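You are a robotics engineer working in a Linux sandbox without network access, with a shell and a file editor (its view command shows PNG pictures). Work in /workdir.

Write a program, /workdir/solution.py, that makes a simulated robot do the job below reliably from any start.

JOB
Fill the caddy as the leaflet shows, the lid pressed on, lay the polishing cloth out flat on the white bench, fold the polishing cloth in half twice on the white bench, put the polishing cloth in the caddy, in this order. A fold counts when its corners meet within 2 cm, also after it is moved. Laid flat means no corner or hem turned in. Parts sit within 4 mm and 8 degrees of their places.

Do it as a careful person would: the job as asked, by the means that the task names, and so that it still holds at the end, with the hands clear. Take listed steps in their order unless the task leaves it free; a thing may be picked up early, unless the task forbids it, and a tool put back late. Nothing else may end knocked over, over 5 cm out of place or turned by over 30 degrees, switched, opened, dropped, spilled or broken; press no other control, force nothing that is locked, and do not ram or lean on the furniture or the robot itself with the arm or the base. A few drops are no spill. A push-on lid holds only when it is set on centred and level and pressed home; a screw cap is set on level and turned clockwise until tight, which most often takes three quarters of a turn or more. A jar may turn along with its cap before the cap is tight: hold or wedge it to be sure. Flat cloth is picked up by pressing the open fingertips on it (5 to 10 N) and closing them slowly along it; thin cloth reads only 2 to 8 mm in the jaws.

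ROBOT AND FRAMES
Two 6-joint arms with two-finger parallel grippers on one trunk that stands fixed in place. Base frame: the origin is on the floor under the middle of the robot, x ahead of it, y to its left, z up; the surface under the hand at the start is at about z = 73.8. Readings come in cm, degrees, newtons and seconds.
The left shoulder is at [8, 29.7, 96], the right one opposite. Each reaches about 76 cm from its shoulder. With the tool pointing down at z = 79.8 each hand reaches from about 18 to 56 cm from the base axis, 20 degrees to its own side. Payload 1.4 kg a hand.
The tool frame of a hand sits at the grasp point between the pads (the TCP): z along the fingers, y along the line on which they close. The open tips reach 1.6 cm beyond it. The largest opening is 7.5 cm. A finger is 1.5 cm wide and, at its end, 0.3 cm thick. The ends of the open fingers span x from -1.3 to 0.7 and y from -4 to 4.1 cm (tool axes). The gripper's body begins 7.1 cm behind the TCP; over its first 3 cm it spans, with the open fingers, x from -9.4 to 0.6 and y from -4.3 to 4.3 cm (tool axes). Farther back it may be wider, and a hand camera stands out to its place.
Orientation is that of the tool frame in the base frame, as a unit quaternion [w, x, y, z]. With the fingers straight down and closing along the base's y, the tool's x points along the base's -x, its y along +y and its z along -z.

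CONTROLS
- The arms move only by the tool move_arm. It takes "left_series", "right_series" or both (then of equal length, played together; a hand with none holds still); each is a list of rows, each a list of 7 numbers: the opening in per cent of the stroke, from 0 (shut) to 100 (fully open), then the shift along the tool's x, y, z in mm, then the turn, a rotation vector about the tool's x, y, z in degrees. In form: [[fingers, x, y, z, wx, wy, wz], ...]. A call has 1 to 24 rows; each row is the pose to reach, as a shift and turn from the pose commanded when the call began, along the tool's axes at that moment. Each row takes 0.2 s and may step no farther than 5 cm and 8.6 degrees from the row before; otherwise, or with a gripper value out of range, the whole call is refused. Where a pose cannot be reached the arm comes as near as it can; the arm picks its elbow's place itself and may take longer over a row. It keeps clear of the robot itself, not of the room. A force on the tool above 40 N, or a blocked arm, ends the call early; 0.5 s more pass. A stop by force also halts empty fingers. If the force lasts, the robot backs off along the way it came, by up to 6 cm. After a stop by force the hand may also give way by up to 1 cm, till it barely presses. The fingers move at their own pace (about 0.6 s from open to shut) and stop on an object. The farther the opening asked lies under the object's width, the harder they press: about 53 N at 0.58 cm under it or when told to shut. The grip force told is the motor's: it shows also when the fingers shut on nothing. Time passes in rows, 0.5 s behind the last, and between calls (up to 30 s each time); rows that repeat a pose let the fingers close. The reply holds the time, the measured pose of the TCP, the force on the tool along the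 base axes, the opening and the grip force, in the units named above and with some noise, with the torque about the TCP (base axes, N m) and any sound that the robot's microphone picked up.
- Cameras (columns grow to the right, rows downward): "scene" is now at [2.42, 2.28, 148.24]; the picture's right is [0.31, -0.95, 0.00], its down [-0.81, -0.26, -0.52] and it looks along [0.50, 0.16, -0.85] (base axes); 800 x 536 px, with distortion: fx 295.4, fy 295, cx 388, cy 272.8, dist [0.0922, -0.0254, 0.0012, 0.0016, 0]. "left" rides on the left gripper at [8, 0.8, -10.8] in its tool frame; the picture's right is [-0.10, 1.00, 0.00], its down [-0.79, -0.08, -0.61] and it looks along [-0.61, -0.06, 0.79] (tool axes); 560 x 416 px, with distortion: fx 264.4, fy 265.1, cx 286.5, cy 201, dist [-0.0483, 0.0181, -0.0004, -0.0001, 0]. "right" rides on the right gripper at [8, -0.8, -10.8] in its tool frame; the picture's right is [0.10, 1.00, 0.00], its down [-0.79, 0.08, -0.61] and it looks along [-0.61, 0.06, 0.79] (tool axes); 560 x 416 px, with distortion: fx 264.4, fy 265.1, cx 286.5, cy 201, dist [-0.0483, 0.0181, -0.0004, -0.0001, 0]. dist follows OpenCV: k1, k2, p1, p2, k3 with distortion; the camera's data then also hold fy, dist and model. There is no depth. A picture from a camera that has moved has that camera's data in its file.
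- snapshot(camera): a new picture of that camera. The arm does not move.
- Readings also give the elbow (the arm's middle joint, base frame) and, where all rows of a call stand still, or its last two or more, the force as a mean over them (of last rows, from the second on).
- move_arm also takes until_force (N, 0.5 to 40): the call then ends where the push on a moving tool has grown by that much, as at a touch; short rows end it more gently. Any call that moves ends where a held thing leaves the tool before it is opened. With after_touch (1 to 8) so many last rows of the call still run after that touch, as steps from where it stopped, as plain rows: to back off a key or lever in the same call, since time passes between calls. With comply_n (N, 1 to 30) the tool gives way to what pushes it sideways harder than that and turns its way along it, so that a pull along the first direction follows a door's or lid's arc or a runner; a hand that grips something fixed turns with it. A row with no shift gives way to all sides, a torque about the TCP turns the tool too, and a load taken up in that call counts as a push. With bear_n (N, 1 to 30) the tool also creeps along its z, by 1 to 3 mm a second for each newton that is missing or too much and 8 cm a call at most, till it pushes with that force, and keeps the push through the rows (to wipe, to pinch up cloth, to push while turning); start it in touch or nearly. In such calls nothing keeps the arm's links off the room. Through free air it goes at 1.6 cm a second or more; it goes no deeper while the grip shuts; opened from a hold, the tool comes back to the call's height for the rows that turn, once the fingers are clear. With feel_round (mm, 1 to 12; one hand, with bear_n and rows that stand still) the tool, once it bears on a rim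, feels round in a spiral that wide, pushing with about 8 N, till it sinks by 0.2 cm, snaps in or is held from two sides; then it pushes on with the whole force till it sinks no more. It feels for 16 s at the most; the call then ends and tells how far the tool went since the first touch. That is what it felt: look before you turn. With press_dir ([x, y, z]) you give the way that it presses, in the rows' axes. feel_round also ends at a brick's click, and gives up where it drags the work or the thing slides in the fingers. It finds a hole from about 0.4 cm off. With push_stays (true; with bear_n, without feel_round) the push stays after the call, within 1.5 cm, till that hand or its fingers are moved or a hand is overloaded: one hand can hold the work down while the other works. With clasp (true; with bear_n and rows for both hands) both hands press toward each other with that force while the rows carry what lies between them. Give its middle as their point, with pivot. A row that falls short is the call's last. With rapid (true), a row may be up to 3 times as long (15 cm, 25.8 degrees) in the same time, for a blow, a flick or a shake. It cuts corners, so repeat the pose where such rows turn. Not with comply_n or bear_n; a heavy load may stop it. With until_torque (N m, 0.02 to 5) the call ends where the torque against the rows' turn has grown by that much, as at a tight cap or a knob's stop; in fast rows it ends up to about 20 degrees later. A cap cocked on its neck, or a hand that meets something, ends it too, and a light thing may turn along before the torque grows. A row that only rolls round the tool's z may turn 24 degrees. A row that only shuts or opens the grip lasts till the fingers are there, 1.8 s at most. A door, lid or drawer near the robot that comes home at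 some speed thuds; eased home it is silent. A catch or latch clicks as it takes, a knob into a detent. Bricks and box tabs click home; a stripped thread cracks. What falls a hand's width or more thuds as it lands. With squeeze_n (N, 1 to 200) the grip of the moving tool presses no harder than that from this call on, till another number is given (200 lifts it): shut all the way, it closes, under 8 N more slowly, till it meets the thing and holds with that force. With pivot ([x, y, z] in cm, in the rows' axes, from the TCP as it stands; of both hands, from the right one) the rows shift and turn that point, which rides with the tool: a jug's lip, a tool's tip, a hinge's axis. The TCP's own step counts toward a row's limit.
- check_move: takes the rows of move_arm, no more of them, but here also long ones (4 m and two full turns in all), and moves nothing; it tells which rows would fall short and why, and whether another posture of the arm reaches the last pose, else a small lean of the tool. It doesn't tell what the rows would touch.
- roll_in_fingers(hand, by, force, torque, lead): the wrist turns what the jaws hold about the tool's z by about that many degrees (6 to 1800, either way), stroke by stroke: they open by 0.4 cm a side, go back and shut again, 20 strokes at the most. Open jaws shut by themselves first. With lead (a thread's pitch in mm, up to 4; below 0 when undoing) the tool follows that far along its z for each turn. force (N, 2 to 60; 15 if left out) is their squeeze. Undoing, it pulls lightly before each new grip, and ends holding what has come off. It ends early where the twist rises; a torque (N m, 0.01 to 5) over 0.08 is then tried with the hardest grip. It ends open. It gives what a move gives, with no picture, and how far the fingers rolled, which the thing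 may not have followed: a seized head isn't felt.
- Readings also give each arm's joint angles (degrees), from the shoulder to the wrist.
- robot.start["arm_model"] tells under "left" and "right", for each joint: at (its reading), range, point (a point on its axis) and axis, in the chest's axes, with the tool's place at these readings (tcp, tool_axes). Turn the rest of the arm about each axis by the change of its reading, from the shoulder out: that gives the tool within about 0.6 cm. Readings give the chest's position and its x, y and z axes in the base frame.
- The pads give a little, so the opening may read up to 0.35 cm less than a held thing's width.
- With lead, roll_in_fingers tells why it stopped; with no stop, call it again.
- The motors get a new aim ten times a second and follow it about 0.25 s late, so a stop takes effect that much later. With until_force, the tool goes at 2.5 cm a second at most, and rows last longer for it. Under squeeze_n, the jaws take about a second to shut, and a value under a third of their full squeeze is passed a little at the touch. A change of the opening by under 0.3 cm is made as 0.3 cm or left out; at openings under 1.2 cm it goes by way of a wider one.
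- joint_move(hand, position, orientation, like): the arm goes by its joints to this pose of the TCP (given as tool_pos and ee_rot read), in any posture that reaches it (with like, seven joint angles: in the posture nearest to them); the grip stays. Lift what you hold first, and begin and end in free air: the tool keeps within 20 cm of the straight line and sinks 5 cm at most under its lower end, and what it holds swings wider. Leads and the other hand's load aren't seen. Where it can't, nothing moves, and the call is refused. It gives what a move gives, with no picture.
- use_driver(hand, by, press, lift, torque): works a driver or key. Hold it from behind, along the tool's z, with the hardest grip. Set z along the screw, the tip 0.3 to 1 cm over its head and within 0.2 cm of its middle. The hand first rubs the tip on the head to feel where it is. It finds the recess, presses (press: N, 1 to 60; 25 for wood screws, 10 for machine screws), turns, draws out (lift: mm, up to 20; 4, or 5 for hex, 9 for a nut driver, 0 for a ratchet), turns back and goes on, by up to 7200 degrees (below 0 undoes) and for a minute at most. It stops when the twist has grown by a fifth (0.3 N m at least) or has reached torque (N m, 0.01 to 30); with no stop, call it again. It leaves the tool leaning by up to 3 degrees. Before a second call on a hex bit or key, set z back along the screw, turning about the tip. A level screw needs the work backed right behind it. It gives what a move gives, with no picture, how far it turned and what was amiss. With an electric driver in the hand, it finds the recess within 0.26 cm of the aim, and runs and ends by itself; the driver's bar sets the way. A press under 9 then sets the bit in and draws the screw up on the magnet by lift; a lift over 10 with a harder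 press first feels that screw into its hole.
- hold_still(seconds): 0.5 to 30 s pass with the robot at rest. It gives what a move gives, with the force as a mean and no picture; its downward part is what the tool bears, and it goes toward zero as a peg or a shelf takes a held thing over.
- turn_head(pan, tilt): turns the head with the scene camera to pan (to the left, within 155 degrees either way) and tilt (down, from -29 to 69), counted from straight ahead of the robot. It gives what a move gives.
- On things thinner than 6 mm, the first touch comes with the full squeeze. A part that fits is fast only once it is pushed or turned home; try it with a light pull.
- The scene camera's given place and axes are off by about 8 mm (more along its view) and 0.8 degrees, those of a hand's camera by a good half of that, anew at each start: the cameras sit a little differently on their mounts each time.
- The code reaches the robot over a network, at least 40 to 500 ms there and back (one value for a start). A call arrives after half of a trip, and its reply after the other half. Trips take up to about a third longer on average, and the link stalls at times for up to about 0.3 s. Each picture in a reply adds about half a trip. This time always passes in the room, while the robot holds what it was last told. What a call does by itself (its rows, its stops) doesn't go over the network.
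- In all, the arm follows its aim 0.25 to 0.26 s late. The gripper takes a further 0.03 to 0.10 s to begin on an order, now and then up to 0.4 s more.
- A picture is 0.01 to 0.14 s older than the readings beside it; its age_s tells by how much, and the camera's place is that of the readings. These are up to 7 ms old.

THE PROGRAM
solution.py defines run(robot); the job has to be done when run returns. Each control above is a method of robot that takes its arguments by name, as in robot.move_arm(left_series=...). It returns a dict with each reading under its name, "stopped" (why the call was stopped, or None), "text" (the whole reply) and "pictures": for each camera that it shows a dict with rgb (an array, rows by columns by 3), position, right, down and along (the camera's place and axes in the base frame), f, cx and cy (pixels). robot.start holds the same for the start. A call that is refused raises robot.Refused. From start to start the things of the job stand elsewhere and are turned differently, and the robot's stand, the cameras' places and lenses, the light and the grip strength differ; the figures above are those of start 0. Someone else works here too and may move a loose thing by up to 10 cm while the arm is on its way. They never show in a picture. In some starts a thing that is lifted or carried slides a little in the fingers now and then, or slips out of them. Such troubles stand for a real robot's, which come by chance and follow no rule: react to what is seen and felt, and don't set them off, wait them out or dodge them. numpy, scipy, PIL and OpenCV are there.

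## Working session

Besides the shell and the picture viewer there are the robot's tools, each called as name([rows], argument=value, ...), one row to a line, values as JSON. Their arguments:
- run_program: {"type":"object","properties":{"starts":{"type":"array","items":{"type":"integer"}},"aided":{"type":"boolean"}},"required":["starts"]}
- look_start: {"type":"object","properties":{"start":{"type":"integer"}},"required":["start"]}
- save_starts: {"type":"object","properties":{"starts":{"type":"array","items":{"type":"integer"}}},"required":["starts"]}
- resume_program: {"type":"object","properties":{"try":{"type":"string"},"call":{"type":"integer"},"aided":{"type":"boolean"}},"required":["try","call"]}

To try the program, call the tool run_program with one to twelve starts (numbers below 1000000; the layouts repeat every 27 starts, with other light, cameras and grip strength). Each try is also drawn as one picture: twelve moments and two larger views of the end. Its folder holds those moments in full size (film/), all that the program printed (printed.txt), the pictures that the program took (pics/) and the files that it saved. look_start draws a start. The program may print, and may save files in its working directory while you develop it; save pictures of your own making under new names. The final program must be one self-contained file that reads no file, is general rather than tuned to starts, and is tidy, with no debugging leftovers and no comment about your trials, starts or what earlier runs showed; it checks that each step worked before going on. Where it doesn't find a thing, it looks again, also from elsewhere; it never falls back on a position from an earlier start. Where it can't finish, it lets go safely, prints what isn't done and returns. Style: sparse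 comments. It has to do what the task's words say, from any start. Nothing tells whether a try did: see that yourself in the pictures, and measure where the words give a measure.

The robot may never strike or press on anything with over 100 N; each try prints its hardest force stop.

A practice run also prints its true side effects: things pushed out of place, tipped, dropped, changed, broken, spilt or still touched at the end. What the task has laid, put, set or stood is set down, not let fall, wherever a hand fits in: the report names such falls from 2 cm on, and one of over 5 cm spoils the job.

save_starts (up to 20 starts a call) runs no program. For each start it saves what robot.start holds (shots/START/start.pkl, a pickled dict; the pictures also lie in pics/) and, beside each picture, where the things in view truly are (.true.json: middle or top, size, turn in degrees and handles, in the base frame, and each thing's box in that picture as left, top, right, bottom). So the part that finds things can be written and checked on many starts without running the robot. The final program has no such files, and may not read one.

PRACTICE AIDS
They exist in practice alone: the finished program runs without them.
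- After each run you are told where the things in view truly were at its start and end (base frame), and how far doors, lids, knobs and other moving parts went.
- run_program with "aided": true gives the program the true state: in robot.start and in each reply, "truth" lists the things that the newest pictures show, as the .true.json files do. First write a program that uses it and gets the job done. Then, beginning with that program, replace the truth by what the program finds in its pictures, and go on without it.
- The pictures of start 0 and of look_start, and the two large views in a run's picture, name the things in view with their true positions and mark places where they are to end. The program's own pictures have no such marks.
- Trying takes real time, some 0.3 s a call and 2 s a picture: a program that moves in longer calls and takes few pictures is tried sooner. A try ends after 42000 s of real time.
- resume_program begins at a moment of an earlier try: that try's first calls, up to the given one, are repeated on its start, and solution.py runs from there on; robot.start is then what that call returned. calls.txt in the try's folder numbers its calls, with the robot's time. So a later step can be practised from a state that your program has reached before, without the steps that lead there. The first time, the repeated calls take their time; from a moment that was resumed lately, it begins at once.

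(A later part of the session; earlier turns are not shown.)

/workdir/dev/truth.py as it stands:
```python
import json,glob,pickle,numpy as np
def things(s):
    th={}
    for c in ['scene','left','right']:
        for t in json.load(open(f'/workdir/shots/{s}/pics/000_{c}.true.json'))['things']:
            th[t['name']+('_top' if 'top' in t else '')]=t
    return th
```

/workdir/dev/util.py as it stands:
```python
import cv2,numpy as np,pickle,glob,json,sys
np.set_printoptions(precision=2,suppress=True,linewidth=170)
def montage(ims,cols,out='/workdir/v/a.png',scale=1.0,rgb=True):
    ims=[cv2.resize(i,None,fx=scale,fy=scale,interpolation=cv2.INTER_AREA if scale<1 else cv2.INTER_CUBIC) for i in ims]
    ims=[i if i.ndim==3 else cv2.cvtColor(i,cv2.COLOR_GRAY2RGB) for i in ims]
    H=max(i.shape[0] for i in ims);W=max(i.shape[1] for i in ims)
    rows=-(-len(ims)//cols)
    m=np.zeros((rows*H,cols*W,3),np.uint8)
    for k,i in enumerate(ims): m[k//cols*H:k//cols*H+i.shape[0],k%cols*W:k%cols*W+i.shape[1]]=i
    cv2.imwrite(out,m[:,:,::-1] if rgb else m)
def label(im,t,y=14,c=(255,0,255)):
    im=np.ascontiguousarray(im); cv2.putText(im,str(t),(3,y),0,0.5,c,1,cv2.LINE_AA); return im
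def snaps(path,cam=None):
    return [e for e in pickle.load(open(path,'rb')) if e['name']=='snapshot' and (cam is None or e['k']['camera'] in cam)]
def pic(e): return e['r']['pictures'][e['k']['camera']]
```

```bash
cd /workdir/runs; for s in 229 232 239; do echo "=== $s"; grep -h "FOLD\| miss\| W \| T . \(down\|off\)\| V \|CLOTH [12]" 136_start$s/log.txt | cut -c1-210 | sed 's/ eye \[[^]]*\]//; s/ C \[.*//' ; done | head -150
```

```text
=== 229
368 741s FOLD 7.97 l t12 r t24 pin t36 tow 12
414 828s T l down 0.21 tip [3.9 1.1 2.2] b -3 l 0 1[0.2 -1.0 0.2] 2[2.1 -0.1 5.0] 
417 833s T l off 6.31 tip [4.1 -0.7 8.7] b 0 l 0 1[0.2 -1.0 0.1] 2[1.6 -3.2 0.1] MEET [0.5 2.6] all 29.3 xy 29.3
420 844s CLOTH 1 area 0.50 flaw 0.49 [ 0.  -0.5  0.6  0.5] 0.70 0.40 open 0.51 [0.1 0.1 0.1 0.4] MEET [0.5 2.6] all 29.3 xy 29.3
420 844s FOLD 2.21 l t24 a11 at [33 33] in -87 pin t35
447 908s   miss None
447 908s W 3 tip [3.9 2.2 2.8] 0[1.1 0.1 0.1] 1[1.3 3.6 3.7] 2[-1.4 1.3 2.7] 3[0.6 0.2 0.2]
450 911s T l down 0.28 tip [10.8 2.3 2.8] b 36 l 0 0[13.4 0.1 0.1] 1[13.5 3.6 3.8] 2[16.2 1.5 2.8] 3[13.8 0.2 0.2] 
453 916s T l off 4.74 tip [11.2 0.6 9.1] b 0 l 0 0[13.4 0.1 0.1] 1[14.7 0.7 2.4] 2[16.3 0.8 1.5] 3[13.9 -0.1 0.1] MEET [0.5 1.9] all 3.3 xy 3.0
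456 927s CLOTH 2 area 0.27 flaw 1.60 [ 2.  -0.1  0.9  1.3] 2.40 0.20 open 0.27 [0.1 2.4 1.5 0.1] MEET [0.5 1.9] all 3.3 xy 3.0
456 927s FOLD inf 
468 962s CLOTH 2 area 0.28 flaw 2.34 [0.7 0.6 1.5 3. ] 2.30 0.20 open 0.28 [0.1 2.3 1.3 0.1] MEET [0.6 1.9] all 3.3 xy 3.1
468 962s FOLD 2.13 r t24 a0 at [36  1] in 127 pin t46
470 968s V right near 1.9 w 2.5 true 3.1 MEET [0.6 1.9] all 3.3 xy 3.1
472 971s V right near 1.3 w 1.3 true 0.8 MEET [0.6 1.9] all 3.3 xy 3.1
750 1575s FOLD 2.14 l t12 r t24 pin t36 tow 12
794 1659s T l down 0.19 tip [3.2 0.9 2.2] b -3 l 0 2[0.2 -1.1 1.5] 3[0.9 -0.8 3.6] 
797 1663s T l off 6.34 tip [3.5 -0.5 8.4] b 0 l 0 2[0.1 -1.1 0.9] 3[0.4 -1.7 0.6] MEET [1.4 0.7] all 29.4 xy 29.4
801 1676s CLOTH 1 area 0.49 flaw 0.35 [-0.4 -0.4  0.2  0.3] 0.50 0.30 open 0.50 [1.3 0.2 0.9 0.6] MEET [1.4 0.7] all 29.4 xy 29.4
801 1676s FOLD 0.61 l t12 a11 at [36 36] in -97 pin t35
829 1742s   miss [0.2 -0.1]
829 1742s W 3 tip [4.0 2.3 2.8] 0[0.1 0.2 1.2] 1[0.3 1.0 0.2] 2[0.3 1.3 4.6] 3[0.2 1.3 4.3]
832 1746s T l down 0.33 tip [10.4 2.5 2.0] b 36 l 0 0[14.4 0.2 1.1] 1[14.1 1.0 0.2] 2[14.0 1.5 3.6] 3[14.2 1.5 3.4] 
835 1750s T l off 4.72 tip [10.6 0.7 9.3] b 0 l 0 0[14.5 0.2 0.7] 1[14.1 1.0 0.2] 2[14.4 -0.2 1.4] 3[14.5 -0.2 1.2] MEET [1.  0.2] all 1.7 xy 1.2
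838 1760s CLOTH 2 area 0.26 flaw 0.80 [-0.2  0.7  1.   0.8] 0.90 0.20 open 0.26 [0.7 0.2 1.4 1.2] MEET [1.  0.2] all 1.7 xy 1.2
838 1760s FOLD inf 
850 1793s CLOTH 2 area 0.26 flaw 0.91 [1.2 0.7 1.2 0.1] 1.10 0.10 open 0.26 [0.5 0.2 1.4 1.1] MEET [0.9 0.4] all 1.6 xy 1.3
850 1793s FOLD 2.13 r t24 a0 at [35  3] in 125 pin t46
852 1798s V right near 2.6 w 1.8 true 0.3 MEET [0.9 0.4] all 1.6 xy 1.3
854 1802s V right near 1.8 w 3.0 true 1.3 MEET [0.9 0.4] all 1.6 xy 1.3
1186 2586s FOLD 5.20 l t12 r t24 pin t36 tow 12
1251 2713s T l down 0.19 tip [3.5 0.9 2.2] b -3 l 0 2[0.3 -0.4 3.6] 3[0.1 -1.0 0.1] 
1254 2718s T l off 6.39 tip [3.6 -0.5 8.6] b 0 l 0 2[0.2 -1.4 1.4] 3[0.1 -1.0 0.1] MEET [1.2 1.4] all 28.6 xy 28.6
1257 2729s CLOTH 1 area 0.48 flaw 0.52 [-0.3 -0.6 -0.6  0.7] 0.40 0.40 open 0.47 [0.4 1.5 1.4 0.1] MEET [1.2 1.4] all 28.6 xy 28.6
1257 2729s FOLD 2.20 l t24 a11 at [36 34] in -93 pin t35
1284 2794s   miss None
1284 2794s W 3 tip [4.1 2.4 2.7] 0[0.3 -0.6 0.2] 1[-0.2 -0.3 1.2] 2[-0.5 0.8 2.3] 3[1.3 2.8 4.3]
1287 2797s T l down 0.28 tip [11.0 2.2 2.6] b 36 l 0 0[14.1 -0.6 0.2] 1[14.7 -0.2 1.1] 2[15.6 0.8 2.3] 3[13.7 2.6 4.2] 
1290 2802s T l off 4.73 tip [11.0 0.6 9.0] b 0 l 0 0[14.1 -0.6 0.1] 1[14.8 -0.3 0.5] 2[15.2 0.5 0.6] 3[14.0 1.5 2.6] MEET [0.9 2.5] all 3.3 xy 2.1
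1293 2813s CLOTH 2 area 0.24 flaw 1.17 [-1.5  1.   0.9  0. ] 1.10 0.30 open 0.24 [0.1 0.5 0.6 2.6] MEET [0.9 2.5] all 3.3 xy 2.1
1293 2813s FOLD inf 
1304 2850s CLOTH 2 area 0.24 flaw 1.10 [ 1.4 -0.2  1.1 -1.4] 1.00 0.20 open 0.24 [0.1 0.5 0.6 2.5] MEET [0.8 2.5] all 3.2 xy 2.1
1304 2850s FOLD 2.12 r t24 a0 at [35  5] in 128 pin t46
1306 2855s V right near 2.0 w 1.1 true 0.9 MEET [0.8 2.5] all 3.2 xy 2.1
1308 2859s V right near 1.3 w 2.3 true 2.1 MEET [0.8 2.5] all 3.2 xy 2.1
=== 232
545 1195s FOLD 10.18 r t12 l t24 pin t36 tow 16
613 1343s T r down 0.20 tip [2.4 1.9 1.8] b -1 l 0 0[0.1 1.2 3.1] 3[-0.1 1.6 2.0] 
616 1349s T r off 6.56 tip [2.4 0.1 8.4] b 0 l 7 0[-0.7 -0.3 0.7] 3[-0.4 0.3 0.4] MEET [0.7 3.4] all 29.3 xy 29.3
620 1361s CLOTH 1 area 0.49 flaw 0.63 [ 0.6 -0.8 -0.1  0.2] 0.40 0.30 open 0.50 [0.7 1.  0.7 0.4] MEET [0.7 3.4] all 29.3 xy 29.3
620 1361s FOLD 9.93 l t0 a11 at [29 30] in -83 pin t24
635 1419s CLOTH 1 area 0.50 flaw 0.26 [ 0.3 -0.3  0.   0.3] 0.40 0.30 open 0.51 [0.6 0.7 0.7 0.3] MEET [0.7 3.4] all 29.8 xy 29.8
635 1419s FOLD 0.23 l t12 a11 at [36 39] in -93 pin t35
678 1525s   miss [-0.3 -0.1]
678 1525s W 3 tip [4.0 2.3 2.6] 0[0.3 1.1 0.5] 1[1.0 1.8 3.1] 2[0.9 1.5 3.8] 3[0.8 1.4 0.2]
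681 1528s T l down 0.32 tip [10.0 2.4 2.5] b 40 l 0 0[14.1 1.2 0.3] 1[13.1 2.1 2.9] 2[13.1 1.8 3.6] 3[13.5 1.4 0.2] 
684 1534s T l off 4.52 tip [10.2 0.7 9.4] b 0 l 0 0[14.1 1.2 0.2] 1[13.7 1.2 1.3] 2[13.3 0.1 1.4] 3[13.6 1.3 0.1] MEET [0.5 1.2] all 1.8 xy 1.4
687 1545s CLOTH 2 area 0.27 flaw 1.17 [0.9 0.7 0.8 1.5] 1.40 0.30 open 0.28 [0.2 1.3 1.4 0.1] MEET [0.5 1.2] all 1.8 xy 1.4
687 1545s FOLD inf 
699 1598s CLOTH 2 area 0.27 flaw 1.21 [1.  0.4 1.6 0.7] 1.20 0.20 open 0.28 [0.2 1.3 1.4 0.1] MEET [0.6 1.1] all 1.9 xy 1.4
699 1598s FOLD 4.78 r t0 a0 at [32  3] in 98 pin t46
701 1604s V right near 0.6 w 2.9 true 0.9 MEET [0.6 1.1] all 1.9 xy 1.4
703 1609s V right near 2.5 w 1.5 true 1.4 MEET [0.6 1.1] all 1.9 xy 1.4
928 2155s FOLD 5.02 l t12 r t24 pin t36 tow 12
975 2254s T l down 0.20 tip [3.7 1.1 2.2] b -3 l 0 1[1.8 0.1 3.1] 2[0.0 0.4 1.3] 
978 2260s T l off 6.32 tip [3.9 -0.5 8.6] b 0 l 0 1[1.2 -0.2 0.2] 2[-0.1 0.2 0.3] MEET [1.1 1.3] all 30.1 xy 30.1
982 2275s CLOTH 1 area 0.51 flaw 0.43 [ 0.5  0.1  0.5 -0.2] 0.60 0.30 open 0.51 [1.5 0.2 0.3 1.6] MEET [1.1 1.3] all 30.1 xy 30.1
982 2275s FOLD 0.10 l t12 a11 at [36 37] in -95 pin t35
1009 2346s   miss None
1009 2346s W 3 tip [3.9 2.5 2.7] 0[0.3 -0.5 0.2] 1[0.0 2.8 3.4] 2[0.3 1.1 4.5] 3[-0.1 0.5 0.5]
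1012 2350s T l down 0.32 tip [10.8 2.4 2.3] b 40 l 0 0[14.1 -0.5 0.1] 1[14.7 2.8 2.9] 2[14.4 1.1 3.9] 3[14.6 0.6 0.3] 
1015 2355s T l off 4.52 tip [11.0 0.6 9.3] b 0 l 0 0[14.1 -0.6 0.1] 1[15.2 0.9 1.1] 2[15.6 0.8 1.2] 3[14.6 0.6 0.1] MEET [1.3 0.3] all 2.3 xy 2.1
1018 2366s CLOTH 2 area 0.27 flaw 1.07 [1.4 1.1 1.  0. ] 0.70 0.30 open 0.27 [0.1 1.1 1.2 0.1] MEET [1.3 0.3] all 2.3 xy 2.1
1018 2366s FOLD inf 
1031 2423s CLOTH 2 area 0.27 flaw 1.04 [1.3 0.4 0.6 1. ] 1.10 0.20 open 0.27 [0.1 0.9 0.8 0.1] MEET [1.3 0.4] all 2.4 xy 2.3
1031 2423s FOLD 5.58 r t12 a0 at [31  6] in 11 pin t46
1033 2444s V right near 1.5 w 4.0 true 1.7 MEET [1.3 0.4] all 2.4 xy 2.3
1035 2449s V right near -0.2 w 1.7 true 1.5 MEET [1.3 0.4] all 2.4 xy 2.3
1222 2908s FOLD 6.20 l t12 r t24 pin t36 tow 12
1266 3004s T l down 0.20 tip [3.4 1.1 2.0] b -3 l 0 0[-0.3 0.5 0.2] 1[1.5 2.2 2.6] 
1269 3010s T l off 6.36 tip [3.6 -0.3 8.5] b 0 l 0 0[-0.4 0.5 0.1] 1[1.5 0.7 1.9] MEET [2.6 1.3] all 29.4 xy 29.4
1273 3024s CLOTH 1 area 0.49 flaw 0.83 [-0.3 -1.1  0.4  0.4] 0.60 0.30 open 0.50 [0.1 1.9 1.2 0.1] MEET [2.6 1.3] all 29.4 xy 29.4
1273 3024s FOLD 1.14 l t12 a11 at [37 33] in -103 pin t24
1302 3099s   miss None
1302 3099s W 3 tip [4.0 2.2 2.8] 0[1.9 1.1 4.6] 1[2.1 1.8 2.9] 2[0.8 -0.5 1.0] 3[1.3 0.1 0.1]
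1305 3102s T l down 0.28 tip [10.7 2.4 2.0] b 28 l 0 0[12.8 1.5 3.7] 1[12.6 2.2 1.9] 2[13.6 -0.5 1.1] 3[13.1 0.1 0.1] 
1308 3108s T l off 5.04 tip [10.9 0.5 9.3] b 0 l 0 0[13.4 -0.1 1.6] 1[12.8 0.8 0.6] 2[13.6 -0.6 0.6] 3[13.1 0.1 0.1] MEET [1.5 1. ] all 1.6 xy 1.6
1311 3118s CLOTH 2 area 0.25 flaw 0.44 [0.6 0.5 0.4 0.4] 0.70 0.10 open 0.26 [1.6 0.6 0.6 0.1] MEET [1.5 1. ] all 1.6 xy 1.6
1311 3118s FOLD inf 
=== 239
368 724s FOLD 4.89 r t12 l t24 pin t36 tow 12
458 916s FOLD 3.50 r t12 l t24 pin t36 tow 12
625 1291s FOLD 3.92 r t12 l t24 pin t36 tow 12
715 1470s T r down 0.26 tip [2.5 2.0 1.8] b 3 l 0 1[0.3 4.3 2.0] 2[-0.4 0.4 0.1] 
718 1475s T r off 6.34 tip [2.4 -0.1 8.3] b 0 l 2 1[-0.5 -0.2 1.8] 2[-0.4 0.3 0.1] MEET [2.7 1.8] all 29.2 xy 29.1
722 1487s CLOTH 1 area 0.49 flaw 0.57 [-0.1 -0.1 -0.1  0.1] 0.90 0.60 open 0.48 [2.5 1.8 0.1 0.1] MEET [2.7 1.8] all 29.2 xy 29.1
722 1487s FOLD 2.85 l t24 a11 at [33 29] in -90 pin t24
748 1550s   miss [-0.2 0.7]
748 1550s W 3 tip [4.1 2.3 2.8] 0[-0.5 0.7 3.8] 1[0.1 -0.1 1.0] 2[1.1 0.2 0.1] 3[1.8 1.1 4.5]
751 1553s T l down 0.29 tip [10.5 1.4 2.6] b 32 l 1 0[15.1 -0.1 3.7] 1[14.4 -0.5 1.0] 2[13.4 -0.2 0.1] 3[12.7 0.3 4.3] 
754 1557s T l off 4.86 tip [10.1 -0.1 9.1] b 0 l 0 0[15.3 -0.7 0.7] 1[14.5 -0.6 0.4] 2[13.4 -0.2 0.1] 3[12.9 -0.7 0.9] MEET [0.9 1.1] all 2.4 xy 2.4
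758 1568s CLOTH 2 area 0.25 flaw 0.74 [0.  0.4 1.  0.3] 0.80 0.40 open 0.26 [0.7 0.4 0.1 0.9] MEET [0.9 1.1] all 2.4 xy 2.4
758 1568s FOLD inf 
769 1607s CLOTH 2 area 0.26 flaw 0.81 [0.8 0.3 0.7 1.1] 0.90 0.20 open 0.26 [0.7 0.4 0.1 0.8] MEET [0.9 1. ] all 2.4 xy 2.4
769 1607s FOLD 1.75 r t12 a0 at [35  0] in 96 pin t46
771 1613s V right near -0.2 w 2.4 true 2.4 MEET [0.9 1. ] all 2.4 xy 2.4
773 1617s V right near 1.8 w 0.1 true 0.5 MEET [0.9 1. ] all 2.4 xy 2.4
988 2077s FOLD 3.39 r t12 l t24 pin t36 tow 12
1034 2167s T r down 0.19 tip [2.5 1.7 1.7] b 3 l 0 1[-0.2 2.0 3.0] 2[-0.2 -0.1 1.2] 
1037 2173s T r off 6.37 tip [2.4 0.3 8.2] b 0 l 3 1[-0.2 -0.1 1.6] 2[-0.3 -0.2 1.1] MEET [1.6 0.5] all 28.8 xy 28.8
1041 2186s CLOTH 1 area 0.52 flaw 0.60 [ 0.8 -0.3  0.6  0.4] 0.50 0.30 open 0.50 [2.4 1.6 1.1 1.1] MEET [1.6 0.5] all 28.8 xy 28.8
1041 2186s FOLD 4.15 l t12 a11 at [33 29] in -90 pin t24
1069 2253s   miss [0.6 -0.9]
1069 2253s W 3 tip [4.0 2.3 2.2] 0[0.9 1.1 4.2] 1[0.5 0.2 1.6] 2[0.5 -0.1 0.9] 3[1.1 1.6 2.1]
1072 2256s T l down 0.29 tip [11.3 3.0 2.6] b 20 l 1 0[14.3 1.8 4.7] 1[14.0 0.1 1.4] 2[13.9 -0.1 0.9] 3[14.2 2.3 2.5] 
1075 2261s T l off 5.50 tip [10.8 1.6 9.2] b 0 l 0 0[14.8 -0.3 1.3] 1[14.1 0.1 1.2] 2[14.0 -0.1 0.7] 3[14.6 1.7 1.3] MEET [0.9 2. ] all 2.0 xy 2.0
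1078 2271s CLOTH 2 area 0.27 flaw 1.16 [1.3 0.  1.5 0.7] 0.80 0.40 open 0.26 [1.3 1.2 0.7 1.3] MEET [0.9 2. ] all 2.0 xy 2.0
1078 2271s FOLD inf 
1089 2310s CLOTH 2 area 0.26 flaw 0.77 [0.5 0.3 1.  1. ] 0.60 0.10 open 0.27 [1.1 1.  0.6 1.2] MEET [0.8 1.8] all 2.1 xy 2.1
1089 2310s FOLD 1.71 r t12 a0 at [35  0] in 96 pin t46
1091 2316s V right near 1.5 w 1.1 true 0.7 MEET [0.8 1.8] all 2.1 xy 2.1
1093 2320s V right near 1.4 w 3.7 true 2.0 MEET [0.8 1.8] all 2.1 xy 2.1
```

```bash
cd /workdir/dev; cat outline.py; cat sh.py; cat t82.py; cat t88.py
```

```text
# ---------------------------------------------------------------- the cloth's outline

CLOTH_SIDE = 29.7
FOLDED = 14.4
LEVEL = np.array([1.0, 1.0, 0.0])


def left_of(v):
    return np.cross(UP, v)


def yellowness(view):
    r, g, b = cv2.split(view.smooth / view.white.astype(np.float32))
    return (np.minimum(r, g) - b) / (0.5 * (r + g) + 0.04)


class Vertex:
    """A tip of the outline; square tells how much it looks like a free corner of the cloth."""

    def __init__(self, index, point, inward, square):
        self.index, self.point, self.inward, self.square = index, point, inward, square


class Corner:
    """A square corner, with the ways along one of its hems and inward from that hem."""

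    def __init__(self, point, along, inward):
        self.point, self.along, self.inward = point, along, inward
        self.diagonal, self.spin = unit(along + inward), np.sign(left_of(along) @ inward)

    def at(self, along, inward, up=0.0):
        return self.point + self.along * along + self.inward * inward + UP * up

    def turned(self):
        return Corner(self.point, self.inward, self.along)

    def shifted(self, by):
        return Corner(self.point + by, self.along, self.inward)

    def swung(self, angle, pivot):
        R = rot_z(angle)
        return Corner(pivot + R @ (self.point - pivot), R @ self.along, R @ self.inward)

    def pointed(self):
        """With its diagonal as the way inward."""
        return self.swung(-45 * self.spin, self.point)


def hems_of(quad):
    """Each side's two corners, anticlockwise."""
    return [(Corner(a, unit(b - a), left_of(unit(b - a))), Corner(b, unit(a - b), left_of(unit(b - a))))
            for a, b in zip(quad, np.roll(quad, -1, 0))]


def square_hems(T, side):
    return hems_of(apply(T, np.array([[-1, -1, 0], [1, -1, 0], [1, 1, 0], [-1, 1, 0]]) * side / 2))


def facing(hems):
    """Each corner with the one that it meets when the cloth is folded over from its hem."""
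    return [list(zip(ends, mates[::-1])) for ends, mates in zip(hems, hems[2:] + hems[:2])]


def edge_strength(shade, inner):
    """How clearly fine edges run down an image, against the grain of its inner part."""
    fine = ndimage.gaussian_filter(shade, 1.2, order=(0, 1)) - ndimage.gaussian_filter(shade, (1.2, 4), order=(0, 1))
    strokes = [ndimage.rotate(np.pad(np.ones((21, 1)), ((0, 0), (10, 10))), angle, reshape=False, order=1) for angle in range(-32, 33, 8)]
    strength = np.max([np.abs(cv2.filter2D(fine, -1, stroke / stroke.sum())) for stroke in strokes], 0)
    return inner * strength / max(np.median(strength[inner]), 0.0025)


def edge_lines(strength, crosswise):
    ridges = (strength > np.maximum(3.5, 0.8 * crosswise)) & (strength == ndimage.maximum_filter1d(strength, 15, axis=1))
    lines, count = ndimage.label(ndimage.binary_dilation(ridges, iterations=2))
    return ridges & (np.bincount(lines[ridges], minlength=count + 1) > 14)[lines]


def stagger(view, corner):
    """How far apart the layers' edges lie at a corner, along its hem and across it, in a view along that hem; or None."""
    run, off = np.meshgrid(*[np.arange(-3, 9, 0.05)] * 2, indexing="ij")
    px = view.project(corner.at(run[..., None], off[..., None], 0.5))
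    rgb, known = sample(np.float32(view.rgb), px), ndimage.binary_erosion(view.shows(px), iterations=10, border_value=1)
    rich, bright = sample(yellowness(view), px), rgb[..., :2].min(2) - rgb[..., 2]
    yellow = (rich > 0.6 * np.percentile(rich * known, 88)) & (bright > 0.3 * np.percentile(bright * known, 88))
    blobs = ndimage.label(ndimage.binary_opening(yellow, iterations=3))[0]
    cloth = blobs == np.argmax(np.bincount(blobs[known], minlength=2)[1:]) + 1
    cloth = np.logical_or.accumulate(cloth, 0) & np.logical_or.accumulate(cloth, 1)
    depth = ndimage.distance_transform_cdt(cloth, "taxicab") * known
    if np.mean(depth > 7) < 0.1:
        return None
    shade = np.log(rgb.sum(2) + 20)
    nearest = ndimage.distance_transform_edt(depth <= 4, return_distances=False, return_indices=True)
    shade = np.where(depth > 4, shade, ndimage.gaussian_filter(shade[tuple(nearest)], 3))
    along, across = edge_strength(shade, depth > 7), edge_strength(shade.T, depth.T > 7)
    spots = np.c_[run[depth > 0], off[depth > 0]]
    tip = spots[spots.sum(1).argmin()]
    if known[np.hypot(run - tip[0], off - tip[1]) < 1.8].mean() < 0.8:
        return None
    spots = spots[np.abs(spots - tip).max(1) < 3.5]
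    side, front = (spots[np.argmin(spots @ way)] for way in ([0.4, 1], [1, 0.27]))
    run, off = run - front[0], off - side[1]
    hems = edge_lines(along, across.T) & (run < 3) & (off < 4.5)
    ends = edge_lines(across, along.T).T & (run < 4.5) & (off < 2.5)
    return 0.8 * run[ends].max(initial=0) - 0.2, off[hems].max(initial=front[1] - side[1])


def shortfall(view, corner, tip):
    """How far a held hem's corner would come to lie from the one below it, in a view of its dark underside; or None."""
    run, rise = np.meshgrid(np.arange(-4, 7.5, 0.05), np.arange(-2.5, 6, 0.05))
    px = view.project(corner.at(run[..., None], 0, rise[..., None]))
    at = np.unravel_index(norm(px - view.project(tip)).argmin(), run.shape)
    run, rise = run - run[at], rise - rise[at]
    rich, shade = sample(yellowness(view), px), sample(view.smooth / np.float32(view.white), px)[..., :2].mean(2) + 0.04
    level = np.abs(rise + 0.4) < 0.5
    patch = level & (np.abs(run - 2) < 0.7)
    if not patch.any() or np.median(rich[patch]) < 0.3:
        return None
    blobs = ndimage.label(ndimage.binary_opening(rich > 0.17, iterations=3))[0]
    cloth = blobs == np.median(blobs[patch])
    held = ndimage.binary_opening((shade < 1.4 * np.median(shade[patch])) & (rich > 0.6 * np.median(rich[patch])), iterations=4)
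    edge = np.percentile(np.where(held, run, -1).min(1)[level[:, 0]], 35)
    front = np.percentile(np.where(cloth, rise, -1).min(0)[np.abs(run[0] + 1.5) < 1.5], 30)
    below = np.median(np.where(cloth, run, 0).min(1)[np.abs(rise[:, 0] - front - 0.8) < 0.4])
    finger = rise[~cloth & (np.abs(run) < 1) & (rise > -1) & (shade < np.median(shade[patch]))].min(initial=0.5)
    bite = rise[held & (run < edge + 1.2)].max(initial=0) - 0.7 * finger
    return np.clip([edge - below + 0.15, 1.7 * (1.03 - bite)], [-1.6, -1.1], [2.2, 1.5]) if -4.5 < front < -2 else None


class Outline:
    """The cloth's rim in one picture, laid onto a level plane; it runs anticlockwise."""

    CELL, STEP = 0.125, 0.25

    def __init__(self, view, plane, half, bare):
        self.plane, self.half = plane, np.array(half, float)
        grid = plane_grid(plane, half, self.CELL)
        px = view.project(grid)
        self.known = view.shows(px) & (apply(inv(view.T), grid)[..., 2] > 1) & (sample(np.float32(bare), px) > 0.5)
        rich = yellowness(view)
        rough = cloth_mask(view, bare & view.clear)
        full = np.median(rich[rough]) if rough.any() else 1.0
        near = cv2.dilate(np.uint8(rough), np.ones((5, 5), np.uint8))
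        self.mask = ndimage.binary_fill_holes((sample(rich * near, px) > 0.42 * full) & self.known)
        shade = np.log(sample(np.float32(view.smooth[..., :2] / view.white[..., :2]).sum(2), px) + 0.05)
        self.relief = ndimage.gaussian_gradient_magnitude(shade, 1.5) / self.CELL
        self.area = self.mask.sum() * self.CELL ** 2
        self.inside = cv2.distanceTransform(np.uint8(np.pad(self.known, 1)), cv2.DIST_L2, 3)[1:-1, 1:-1] * self.CELL
        rims = cv2.findContours(np.uint8(self.mask), cv2.RETR_EXTERNAL, cv2.CHAIN_APPROX_NONE)[0]
        self.rims = [self.trace(rim) for rim in sorted(rims, key=cv2.contourArea, reverse=True) if len(rim) > 50]
        self.points, self.seen = self.rims[0] if self.rims else (np.zeros((0, 3)), np.zeros(0, bool))

    def trace(self, rim):
        cells = rim[::-1 if cv2.contourArea(rim, True) > 0 else 1, 0, ::-1].astype(float)
        cells = ndimage.gaussian_filter1d(cells, 1.2, axis=0, mode="wrap")
        run = np.r_[0, np.cumsum(norm(np.diff(cells, axis=0)))] * self.CELL
        cells = np.column_stack([np.interp(np.arange(0, run[-1], self.STEP), run, c) for c in cells.T])
        return self.place(cells), sample(self.inside, cells[:, ::-1]) > 0.4

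    def place(self, cells):
        return apply(self.plane, np.c_[cells * self.CELL - self.half, np.zeros(len(cells))])

    def cells(self, points):
        return ((apply(inv(self.plane), points)[..., :2] + self.half) / self.CELL)[..., ::-1]

    def share(self, points):
        """The share of cloth among those of these points that show."""
        px = self.cells(points)
        known = sample(self.inside, px) > 0.2
        return (sample(np.float32(self.mask), px) * known).sum() / max(known.sum(), 1)

    def stretch(self, index, first, last):
        return self.points[(index + np.arange(round(first / self.STEP), round(last / self.STEP) + 1)) % len(self.points)]

    def vertices(self):
        P, found = self.points, []
        legs = [unit(np.roll(P, -k * 10, 0) - P) for k in (1, -1)]
        bend = np.degrees(np.arctan2(np.cross(legs[0], legs[1])[:, 2], (legs[0] * legs[1]).sum(1))) % 360
        for i in np.flatnonzero((bend == ndimage.minimum_filter1d(bend, 17, mode="wrap")) & (bend < 145) & self.seen):
            ahead, behind = self.stretch(i, 0.75, 6), self.stretch(i, -6, -0.75)[::-1]
            ways = [unit(leg[-1] - leg[0]) for leg in (ahead, behind)]
            crooked = max(np.abs((leg - leg[0]) @ left_of(way)).max() for leg, way in zip((ahead, behind), ways))
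            angle = np.degrees(np.arccos(ways[0] @ ways[1]))
            flaws = ((angle - 90) / 16) ** 2 + ((bend[i] - 94) / 18) ** 2 + (crooked / 0.4) ** 2
            found.append(Vertex(i, P[i], unit(legs[0][i] + legs[1][i]), 1 / (1 + flaws)))
        return found

    def bulge(self, a, b):
        """How far the rim strays from the straight line between two vertices."""
        count = len(self.points)
        between = self.points[(a.index + np.linspace(0, wrap(b.index - a.index, count), 40).astype(int)) % count]
        return np.abs((between - a.point) @ left_of(unit(b.point - a.point))).max()

    def quad(self):
        """The corners, anticlockwise, of the four straight sides that fit the rim best."""
        P, normals, offsets = self.points, [], []
        way = unit(np.roll(P, -8, 0) - np.roll(P, 8, 0))
        yaw = np.degrees(np.angle(np.exp(4j * np.arctan2(way[:, 1], way[:, 0])).sum())) / 4
        for along in map(toward, yaw + np.arange(0, 360, 90)):
            x, y = (P[way @ along >= min(0.8, np.sort(way @ along)[-3])] @ axis for axis in (along, left_of(along)))
            slope, offset = 0.0, np.median(y)
            for scale in (1.0, 0.5, 0.3):
                slope, offset = np.polyfit(x, y, 1, w=1 / np.hypot(scale, y - slope * x - offset))
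            normals.append((left_of(along) - slope * along)[:2])
            offsets.append(offset)
        return np.array([np.r_[np.linalg.pinv([normals[k - 1], normals[k]]) @ [offsets[k - 1], offsets[k]], P[0, 2]] for k in range(4)])

    def hems(self):
        return hems_of(self.quad())

    def hem(self, side):
        return min(self.hems(), key=lambda ends: ends[0].inward @ side)

    def lack(self, corner):
        """How far the cloth stays behind a square corner, along its diagonal."""
        offsets = np.vstack([self.points] + [P for P, _ in self.rims[1:]]) - corner.point
        return (offsets[norm(offsets) < 10] @ corner.diagonal).min(initial=10)

    def stray(self, a, b):
        """How far the rim strays from the side between two corners, apart from its ends."""
        run, off = np.array([a.along, a.inward]) @ (self.points - a.point).T
        return np.abs(off[(run > 5.5) & (run < norm(a.point - b.point) - 5.5) & (off < 7)]).max(initial=0)

    def ruffle(self, a, b):
        """How much a ridge or edge shows along the inside of a side, as where the hem is turned in."""
        band = np.array([[a.at(run, off) for off in np.arange(1.2, 6, 0.2)] for run in np.linspace(3, norm(a.point - b.point) - 3, 30)])
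        return np.median(sample(self.relief, self.cells(band)).max(1))

    def flaw(self, sides):
        """Over 1 if this isn't the cloth halved once toward each of the sides, or spread out but for its corners."""
        hems = self.hems()
        wrong = [norm(a.point - b.point) - (FOLDED if any(abs(a.along @ side) > 0.7 for side in sides) else CLOTH_SIDE) for a, b in hems]
        lack, stray = max(self.lack(a) for a, _ in hems), max(self.stray(a, b) for a, b in hems)
        dbg("flaw", self, wrong, lack, stray)
        return max(np.abs(wrong).max() / 1.3, lack / (1.5 if sides else 3.6), stray / 1.3)

    def tip(self, point, inward, within=3.5):
        """The outermost seen point of the rim near this one, or None."""
        best = None
        for P, seen in self.rims:
            depth = (P - point) @ inward
            peak = depth == ndimage.minimum_filter1d(depth, 17, mode="wrap")
            for p in P[peak & ndimage.minimum_filter1d(seen, 3, mode="wrap") & (norm((P - point) * LEVEL) < within)]:
                best = p if best is None or norm(p - point) < norm(best - point) else best
        return best

    def corner(self, near, width=None):
        """Finds a square corner again by its hem and the edges that show at the hem's ends; or gives None."""
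        if not self.rims:
            return None
        P = np.vstack([P[seen] for P, seen in self.rims])
        N = np.vstack([left_of(unit(np.roll(P, -3, 0) - np.roll(P, 3, 0)))[seen] for P, seen in self.rims])
        for band in (6.0, 3.5, 2.0, 1.0, 0.6, 0.5):
            edges = [near, near.turned()] + ([Corner(near.at(width, 0), near.inward, -near.along)] if width else [])
            rows, misses = [np.diag([0.05, 0.05, 6.0])], [np.zeros(3)]
            for edge in edges:
                run, off = np.array([edge.along, edge.inward]) @ (P - edge.point).T
                on = (np.abs(off) < band) & (N @ edge.inward > 0.9) & (run > 1 - band)
                on &= run < (14 if not width else width if edge is near else 9)
                on &= on.sum() >= 5
                if edge is near and not on.any():
                    return None
                weight = np.interp(run[on], [1, 4, 8, 14], [0.2, 1, 1, 0.6]) / np.hypot(1, 3 * off[on] / band)
                weight /= 1 if edge.point is near.point else 2
                turn = left_of(P[on] - near.point) @ edge.inward
                rows.append(np.c_[np.tile(edge.inward[:2], (on.sum(), 1)), turn] * weight[:, None])
                misses.append(off[on] * weight)
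            dx, dy, turn = np.linalg.lstsq(np.vstack(rows), np.concatenate(misses), rcond=None)[0]
            near = Corner(near.point + [dx, dy, 0], *np.array([near.along, near.inward]) @ rot_z(np.degrees(turn)).T)
        return near
from lib import *
# sh.py cols scale run:start:call,call ...
ims=[]
for a in sys.argv[3:]:
    n,s,c=a.split(':');d=run_dir(n,s)
    for k in c.split(','):
        if '-' in k and k[0].isdigit():
            lo,hi=map(int,k.split('-'));ks=[x for x in looks(d) if lo<=x<=hi]
        elif k.isdigit(): ks=[int(k)]
        else:
            ims+=[label(cv2.imread(f)[:,:,::-1],os.path.basename(f)[:-4]) for f in sorted(glob.glob(f'{d}/{k}*.jpg'))];continue
        for x in ks:
            im=get_view(d,x).rgb
            if im.shape[1]==800: im=im[20:436,120:680]
            ims.append(label(im,f'{s}:{x}'))
montage(ims,int(sys.argv[1]),scale=float(sys.argv[2]))
# collect the check views with truth
from lib import *
import lib
S=[]
for n in sys.argv[1:]:
  for d in sorted(glob.glob(f'/workdir/runs/{n}_start*')):
    ks=[k for k,r in enumerate(replies(d)) if 'apart' in r[2] and r[0]=='snapshot' and r[1]['camera']!='scene']
    for k in ks:
        if d.endswith('135_start218') and k>1270: break
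        s=replies(d)[k][2]['apart'];v=get_view(d,k);name,kw,r=replies(d)[k];p=dict(r['pictures'][kw['camera']]);p['rgb']=v.rgb
        S.append(dict(id='%s:%d'%(d[-3:],k),k=k,d=d,pic=p,T=v.T,white=v.white,clear=v.clear,hand=v.hand,**s))
    lib._R.clear()
pickle.dump(S,open('/workdir/dev/V.pkl','wb'));print(len(S))
from t83 import *
from t55 import state
def tru(s): P=s['P'];return max(norm((p-q)[:2]) for p in P for q in P),max(norm(p-q) for p in P for q in P)
out=[]
for a,b in sorted(pairs,key=lambda p:tru(p[0])):
    W=[w[::o] for w,o in ((stagger(a['v'],a['C']),1),(stagger(b['v'],b['C']),-1)) if w]
    out.append('%s %.1f/%.1f:%.1f%s'%(a['id'],*tru(a),norm(np.max(W+[(.5,.5)],0))+.2*(len(W)<2),'*'*(2-len(W))))
print(' | '.join(out))
for a,b in pairs:
    if not a['tray']: continue
    d=a['d'];n=max(k for k in [int(f.split('_s')[-1][:-4]) for f in glob.glob(d+'/state_s*.pkl')] if k<a['k'])
    r=state(f'{d}/state_s{n}.pkl');v=get_view(d,max(k for k in looks(d) if k<=n));t=[]
    for h in (.1,1.3):
        o=Outline(v,r.bench@pose(p=[-12,0,h]),(27,49),np.ones_like(v.clear));c=min((c for e in o.hems() for c in e),key=lambda c:norm(c.point-a['C'].point))
        t.append('flaw %.1f past %.1f off %s'%(o.flaw([c.along,c.inward]),r.past_tray(o.points).max(),((a['P']-c.point)@np.array([c.along,c.inward]).T).min(0)))
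    print(a['id'],*t,'true past %.1f'%r.past_tray(a['P']).max(),v.truth['polishing cloth'].get('size'));lib._R.clear()
```

```bash
cd /workdir/runs; for s in 230 231 233 235 236 237 238; do echo "=== $s"; grep -h " miss\| W \| T . \(off\)\| V \|CLOTH [2]" 136_start$s/log.txt | cut -c1-210 | sed 's/ eye \[[^]]*\]//; s/ C \[.*//; s/ off .*\] *MEET/ off MEET/; s/MEET \[[^]]*\]//; s/ open [0-9.]*//' | grep -v "xy 2[0-9]\.\|xy 30" ; done | head -150
```

```text
=== 230
474 899s   miss [0.9 -0.8]
474 899s W 3 tip [4.0 2.4 2.7] 0[0.9 1.2 3.9] 1[-0.1 0.3 1.0] 2[-0.2 0.5 0.6] 3[2.0 0.9 5.0]
476 901s   miss [0.7 -1.1]
476 901s W 3 tip [3.2 3.2 2.0] 0[0.3 2.1 3.1] 1[-0.2 0.2 0.5] 2[-0.3 0.5 0.3] 3[1.4 1.7 4.1]
482 910s T l off  all 1.2 xy 1.2
485 921s CLOTH 2 area 0.27 flaw 0.89 [1.1 0.4 1.2 0.5] 0.60 0.20 [0.3 0.3 0.2 0.4]  all 1.2 xy 1.2
496 957s CLOTH 2 area 0.26 flaw 0.68 [0.7 0.5 0.7 0.9] 0.70 0.10 [0.4 0.3 0.1 0.5]  all 1.2 xy 1.2
498 964s V right near 0.6 w 0.7 true 0.7  all 1.2 xy 1.2
500 968s V right near 0.4 w 0.9 true 1.0  all 1.2 xy 1.2
534 1054s T r off  all 1.3 xy 1.3
536 1058s CLOTH 2 area 0.28 flaw 1.37 [1.2 1.8 1.4 1.1] 0.80 0.60 [1.  1.  0.8 1.2]  all 1.3 xy 1.3
538 1063s V right near 1.1 w 0.7 true 0.6  all 1.3 xy 1.3
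540 1067s V right near 0.5 w 1.2 true 1.2  all 1.3 xy 1.3
=== 231
386 691s   miss [1.1 0.0]
386 691s W 3 tip [3.9 2.4 2.7] 0[0.6 1.0 4.0] 1[0.4 0.7 0.5] 2[-0.6 1.0 0.2] 3[1.4 1.3 4.0]
388 693s   miss [0.9 0.1]
388 693s W 3 tip [3.0 2.5 2.3] 0[-0.3 1.2 3.4] 1[0.4 0.8 0.6] 2[-0.5 1.0 0.3] 3[0.5 1.5 3.5]
394 701s T l off  all 2.1 xy 2.1
397 709s CLOTH 2 area 0.27 flaw 0.94 [1.  0.3 1.2 1.1] 1.40 0.30 [0.2 0.5 0.1 1.4]  all 2.1 xy 2.1
408 741s CLOTH 2 area 0.27 flaw 1.04 [1.  0.4 1.3 1.2] 1.30 0.10 [0.1 0.3 0.1 1.1]  all 2.1 xy 2.1
410 746s V right near 0.5 w 0.6 true 1.9  all 2.1 xy 2.1
412 748s V right near 0.7 w 0.5 true 1.0  all 2.1 xy 2.1
444 820s T r off  all 2.0 xy 2.0
447 826s CLOTH 2 area 0.28 flaw 2.02 [ 1.6 -0.5  2.6  1.8] 1.50 0.50 [0.7 1.  0.7 1.8]  all 2.0 xy 2.0
449 831s V right near 0.5 w 0.5 true 1.9  all 2.0 xy 2.0
451 835s V right near 0.5 w 0.3 true 1.6  all 2.0 xy 2.0
=== 233
414 800s   miss [0.6 -0.0]
414 800s W 3 tip [4.2 2.6 2.0] 0[0.9 2.0 2.9] 1[1.6 2.3 3.2] 2[0.4 -0.0 0.5] 3[0.8 0.4 1.9]
420 807s T l off  all 1.5 xy 1.1
423 817s CLOTH 2 area 0.26 flaw 0.90 [1.  0.2 1.2 0.7] 0.60 0.20 [1.  1.5 0.5 1.5]  all 1.5 xy 1.1
433 851s CLOTH 2 area 0.26 flaw 0.76 [0.4 0.9 1.  0.8] 0.70 0.20 [1.  1.5 0.5 1.5]  all 1.6 xy 1.2
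435 856s V right near 0.6 w 1.2 true 1.2  all 1.6 xy 1.2
437 860s V right near 0.8 w 0.1 true 0.3  all 1.6 xy 1.2
471 934s T r off  all 1.6 xy 1.4
473 938s CLOTH 2 area 0.27 flaw 2.05 [2.2 1.3 1.3 1.1] 3.10 0.30 [1.4 1.9 1.3 1.8]  all 1.6 xy 1.4
475 943s V right near 0.9 w 1.5 true 1.4  all 1.6 xy 1.4
478 952s V right near 0.5 w 0.7 true 0.7  all 1.6 xy 1.4
=== 235
903 1665s   miss [0.5 0.7]
903 1665s W 3 tip [4.0 2.5 2.7] 0[0.8 0.1 0.2] 1[1.0 1.5 3.2] 2[1.1 1.2 3.5] 3[0.7 0.1 0.6]
909 1671s T l off  all 1.3 xy 0.6
912 1680s CLOTH 2 area 0.27 flaw 0.88 [0.9 0.7 1.1 0.6] 0.70 0.20 [0.1 1.1 1.3 0.2]  all 1.3 xy 0.6
923 1716s CLOTH 2 area 0.27 flaw 0.81 [1.1 0.5 1.  0.7] 0.60 0.10 [0.1 0.9 1.  0.2]  all 1.1 xy 0.7
925 1721s V right near 0.5 w 0.1 true 0.6  all 1.1 xy 0.7
927 1724s V right near -0.2 w 0.5 true 0.6  all 1.1 xy 0.7
962 1798s T r off  all 1.6 xy 1.4
965 1802s CLOTH 2 area 0.26 flaw 1.39 [ 1.4  1.8 -0.1  0.1] 0.50 0.20 [0.7 1.4 1.4 0.8]  all 1.6 xy 1.4
967 1807s V right near 1.5 w 0.4 true 0.5  all 1.6 xy 1.4
969 1808s V right near 0.3 w 1.3 true 1.3  all 1.6 xy 1.4
=== 236
393 686s   miss [0.7 -0.1]
393 686s W 3 tip [4.0 2.3 2.3] 0[0.2 1.7 3.6] 1[0.2 1.3 3.9] 2[-0.4 0.4 1.0] 3[-0.6 0.4 0.8]
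399 693s T l off  all 1.2 xy 1.1
402 702s CLOTH 2 area 0.25 flaw 0.59 [0.4 0.5 0.8 0. ] 0.50 0.10 [1.4 0.9 0.6 0.5]  all 1.2 xy 1.1
413 733s CLOTH 2 area 0.25 flaw 0.51 [0.6 0.7 0.2 0.3] 0.50 0.10 [1.4 0.9 0.6 0.5]  all 1.2 xy 1.1
415 738s V right near 0.9 w 0.2 true 0.2  all 1.2 xy 1.1
417 741s V right near 0.3 w 1.0 true 1.1  all 1.2 xy 1.1
450 816s T r off  all 1.9 xy 1.8
452 821s CLOTH 2 area 0.30 flaw 1.65 [2.2 2.  1.5 1.8] 1.00 0.30 [1.5 1.3 1.1 1. ]  all 1.9 xy 1.8
454 826s V right near 1.4 w 0.9 true 1.1  all 1.9 xy 1.8
456 829s V right near -0.2 w 1.6 true 1.4  all 1.9 xy 1.8
986 1916s   miss [0.8 0.2]
986 1916s W 3 tip [4.1 2.1 2.6] 0[-0.2 0.7 1.0] 1[0.6 0.8 4.0] 2[0.2 1.5 3.6] 3[-0.2 0.6 0.1]
988 1918s   miss [0.3 0.4]
988 1918s W 3 tip [3.3 2.3 2.1] 0[-0.2 0.7 1.0] 1[0.1 1.1 3.4] 2[-0.3 1.8 2.9] 3[-0.2 0.6 0.1]
994 1925s T l off  all 1.7 xy 1.5
997 1934s CLOTH 2 area 0.27 flaw 1.31 [1.7 0.5 1.4 0.8] 1.80 0.20 [0.5 0.5 0.9 0.1]  all 1.7 xy 1.5
1008 1965s CLOTH 2 area 0.28 flaw 1.23 [1.3 0.9 1.  1.6] 1.70 0.30 [0.4 0.4 0.8 0.1]  all 1.7 xy 1.6
1010 1970s V right near 0.8 w 0.1 true 1.6  all 1.7 xy 1.6
1012 1974s V right near -0.2 w 1.1 true 1.0  all 1.7 xy 1.6
1059 2073s T r off  all 12.4 xy 12.4
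1061 2078s CLOTH 2 area 0.36 flaw 7.97   all 12.4 xy 12.4
1316 2629s   miss [1.9 -0.7]
1316 2629s W 3 tip [4.1 2.3 2.6] 0[1.3 1.4 4.4] 1[1.0 2.0 3.4] 2[-0.8 0.2 0.5] 3[0.9 1.7 1.4]
1318 2631s   miss [0.1 -0.5]
1318 2631s W 3 tip [2.1 2.9 2.6] 0[-0.6 2.0 4.4] 1[-1.0 2.7 3.3] 2[-0.9 0.2 0.5] 3[0.8 1.7 1.4]
1324 2638s T l off  all 2.5 xy 2.3
1327 2648s CLOTH 2 area 0.25 flaw 1.03 [ 1.3  0.3  0.8 -0.4] 0.60 0.20 [1.1 1.4 0.1 1.1]  all 2.5 xy 2.3
1338 2681s CLOTH 2 area 0.26 flaw 0.71 [0.9 0.7 0.  0.9] 0.80 0.10 [0.7 1.5 0.1 1. ]  all 2.4 xy 2.3
1340 2686s V right near 1.8 w 1.6 true 2.3  all 2.4 xy 2.3
1342 2689s V right near 1.8 w 1.7 true 1.8  all 2.4 xy 2.3
=== 237
433 874s   miss None
433 874s W 3 tip [3.9 2.4 2.8] 0[0.8 0.9 4.2] 1[1.2 1.4 3.8] 2[0.6 0.1 0.1] 3[0.5 0.3 0.5]
439 882s T l off  all 1.2 xy 1.1
442 891s CLOTH 2 area 0.26 flaw 0.85 [0.5 0.5 1.1 0.5] 0.60 0.20 [0.1 0.5 0.1 0.2]  all 1.2 xy 1.1
452 941s CLOTH 2 area 0.26 flaw 0.86 [1.1 0.7 0.5 0.7] 0.50 0.10 [0.1 0.5 0.1 0.2]  all 1.2 xy 1.1
454 947s V right near 1.1 w 0.4 true 0.5  all 1.2 xy 1.1
456 951s V right near 0.4 w 0.9 true 1.1  all 1.2 xy 1.1
491 1028s T r off  all 1.5 xy 1.4
493 1034s CLOTH 2 area 0.28 flaw 1.41 [1.5 1.  1.8 1.4] 1.10 0.30 [0.9 1.3 0.8 0.9]  all 1.5 xy 1.4
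495 1040s V right near 1.2 w 0.2 true 0.2  all 1.5 xy 1.4
497 1043s V right near -0.2 w 1.5 true 1.4  all 1.5 xy 1.4
=== 238
618 983s   miss [1.5 0.2]
618 983s W 3 tip [4.0 2.4 2.4] 0[1.8 1.8 3.5] 1[1.4 1.7 3.1] 2[0.3 -0.6 0.3] 3[-0.1 0.1 0.4]
620 985s   miss [0.2 0.1]
620 985s W 3 tip [2.5 2.3 2.7] 0[0.4 1.7 3.9] 1[-0.1 1.7 3.5] 2[0.3 -0.6 0.4] 3[-0.1 0.1 0.5]
626 992s T l off  all 1.5 xy 1.1
629 1002s CLOTH 2 area 0.27 flaw 0.86 [1.1 0.7 0.7 0.7] 0.80 0.20 [1.2 0.6 0.2 0.1]  all 1.5 xy 1.1
639 1034s CLOTH 2 area 0.26 flaw 0.78 [0.8 0.6 0.8 1. ] 0.70 0.20 [1.1 0.6 0.2 0.1]  all 1.4 xy 1.2
641 1040s V right near 0.7 w 1.2 true 1.1  all 1.4 xy 1.2
643 1044s V right near 0.5 w 0.6 true 0.8  all 1.4 xy 1.2
690 1146s T r off  all 7.5 xy 7.5
693 1152s CLOTH 2 area 0.25 flaw 1.71 [ 0.8 -2.2  2.2  1.2] 1.20 1.80 [2.9 2.2 1.1 0.7]  all 7.5 xy 7.5
695 1156s V right near 0.4 w 0.8 true 2.1  all 7.5 xy 7.5
698 1165s V right near -0.2 w 0.2 true 7.3  all 7.5 xy 7.5
```

```bash
cd /workdir/dev; python sh.py 4 0.85 136:229:852,854 136:232:701,703,1033 136:239:1093 136:238:695,698; cp ../v/a.png ../v/b.png; python sh.py 4 1 136:229:w 136:232:w 136:237:w 136:238:w618; cat t83.py; cat lib.py
```

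```text
from lib import *
import lib
np.set_printoptions(precision=1,suppress=True,linewidth=220)
S=pickle.load(open('/workdir/dev/V.pkl','rb'))
for s in S:
    v=s['v']=View(s['pic']);v.T,v.white,v.clear,v.hand=s['T'],s['white'],s['clear'],s['hand'];c=s['C']=Corner(*s['c']);s['L']=(s['P']-c.point)@np.array([c.along,c.inward,UP]).T;s['tray']=c.point[2]-s['level']>.4
pairs=[(a,b) for a,b in zip(S,S[1:]) if a['d']==b['d'] and norm(a['C'].point-b['C'].point)<1e-6]
def crop(s,dots=1):
    run,off=np.meshgrid(np.arange(-2.5,7,.05),np.arange(-2,7,.05),indexing='ij');v,c=s['v'],s['C']
    im=sample(v.rgb,v.project(c.at(run[...,None],off[...,None],.5)));im=np.uint8(np.clip(im*(225/np.percentile(im[...,0],85)),0,255))
    for p in s['P'] if dots else []:
        q=v.at_height(v.project(p),c.point[2]+.5)-c.point;cv2.circle(im,(int((q@c.inward+2)*20),int((q@c.along+2.5)*20)),2,(0,0,255),-1)
    return label(im[::-1].copy(),'%s %.1f'%(s['id'],np.ptp(s['L'][:,1])))
if __name__=='__main__':
    Q=[p for p in pairs if p[0]['tray']==int(sys.argv[1])];print(len(Q));montage([crop(s) for p in Q[int(sys.argv[2]):int(sys.argv[3])] for s in p],8,scale=1)
import sys,time,os; sys.path.insert(0,'/workdir/dev')
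from util import *
from truth import things
MODS=[m for m in ('kin','view','shapes','body','world','find','rig','parts','outline','hands','cloth','job') if os.path.exists(f'/workdir/dev/{m}.py')]
def dbg(*a,**k): pass
for m in MODS: exec(compile(open(f'/workdir/dev/{m}.py').read(),f'/workdir/dev/{m}.py','exec'))
NAMES={'tin':'beeswax tin','lid':'tin lid','brush':'round wax brush','flask':'small oil flask','cork':'cork block','stand':'brush stand','caddy':'caddy'}
def joints(st,h):
    a=st[h+'_joint angles'];s=SIDE[h]
    return np.array([-s*a[0],a[1],a[3],a[4],s*(a[5]-90),-s*a[6]])
def mask_robot(v,st):
    B=inv(v.T);m=v.hull(apply(B,SHELF.corners+SHELF_AT),3)
    for h in HANDS:
        q=joints(st,h)
        for a,b,r in limbs(h,q): m|=v.hull(apply(B,np.vstack([a+BALL*(r+.7),b+BALL*(r+.7)])),3)
        for P in gripper_parts(7.5): m|=v.hull(apply(B@fk(h,q),P),5)
    v.clear=~m
def draw(v,shape,T,im,c=(255,0,255)):
    _,px,_=edge_pixels(v,shape,T)
    for p in np.round(px).astype(int): im[p[1],p[0]]=c
def run_dir(n,s): return f'/workdir/runs/{int(n):03d}_start{s}'
_R={}
def replies(d):
    if d not in _R: _R[d]=pickle.load(open(d+'/replies.pkl','rb'))
    return _R[d]
def looks(d): return [k for k,r in enumerate(replies(d)) if r[0]=='snapshot']
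def get_view(d,n):
    name,k,r=replies(d)[n];cam=k['camera'];p=dict(r['pictures'][cam])
    F=[f for f in sorted(glob.glob(d+'/pics/*.png'),key=lambda f:int(os.path.basename(f).split('_')[0])) if not os.path.basename(f).startswith('000')]
    L=looks(d);p['rgb']=cv2.imread(F[L.index(n)-len(L)])[:,:,::-1].copy()
    v=View(p);v.hand=None if cam=='scene' else cam;i=v.info=r.get('view');v.n=n
    if i:
        v.T=i['T'];v.white=i['white'];v.clear=np.unpackbits(i['clear'])[:v.height*v.width].reshape(v.height,v.width)>0
    t=r.get('truth');v.truth={x['name']+('_top' if 'top' in x else ''):x for x in ((t['things'] if isinstance(t,dict) else t) if t else [])}
    return v
```

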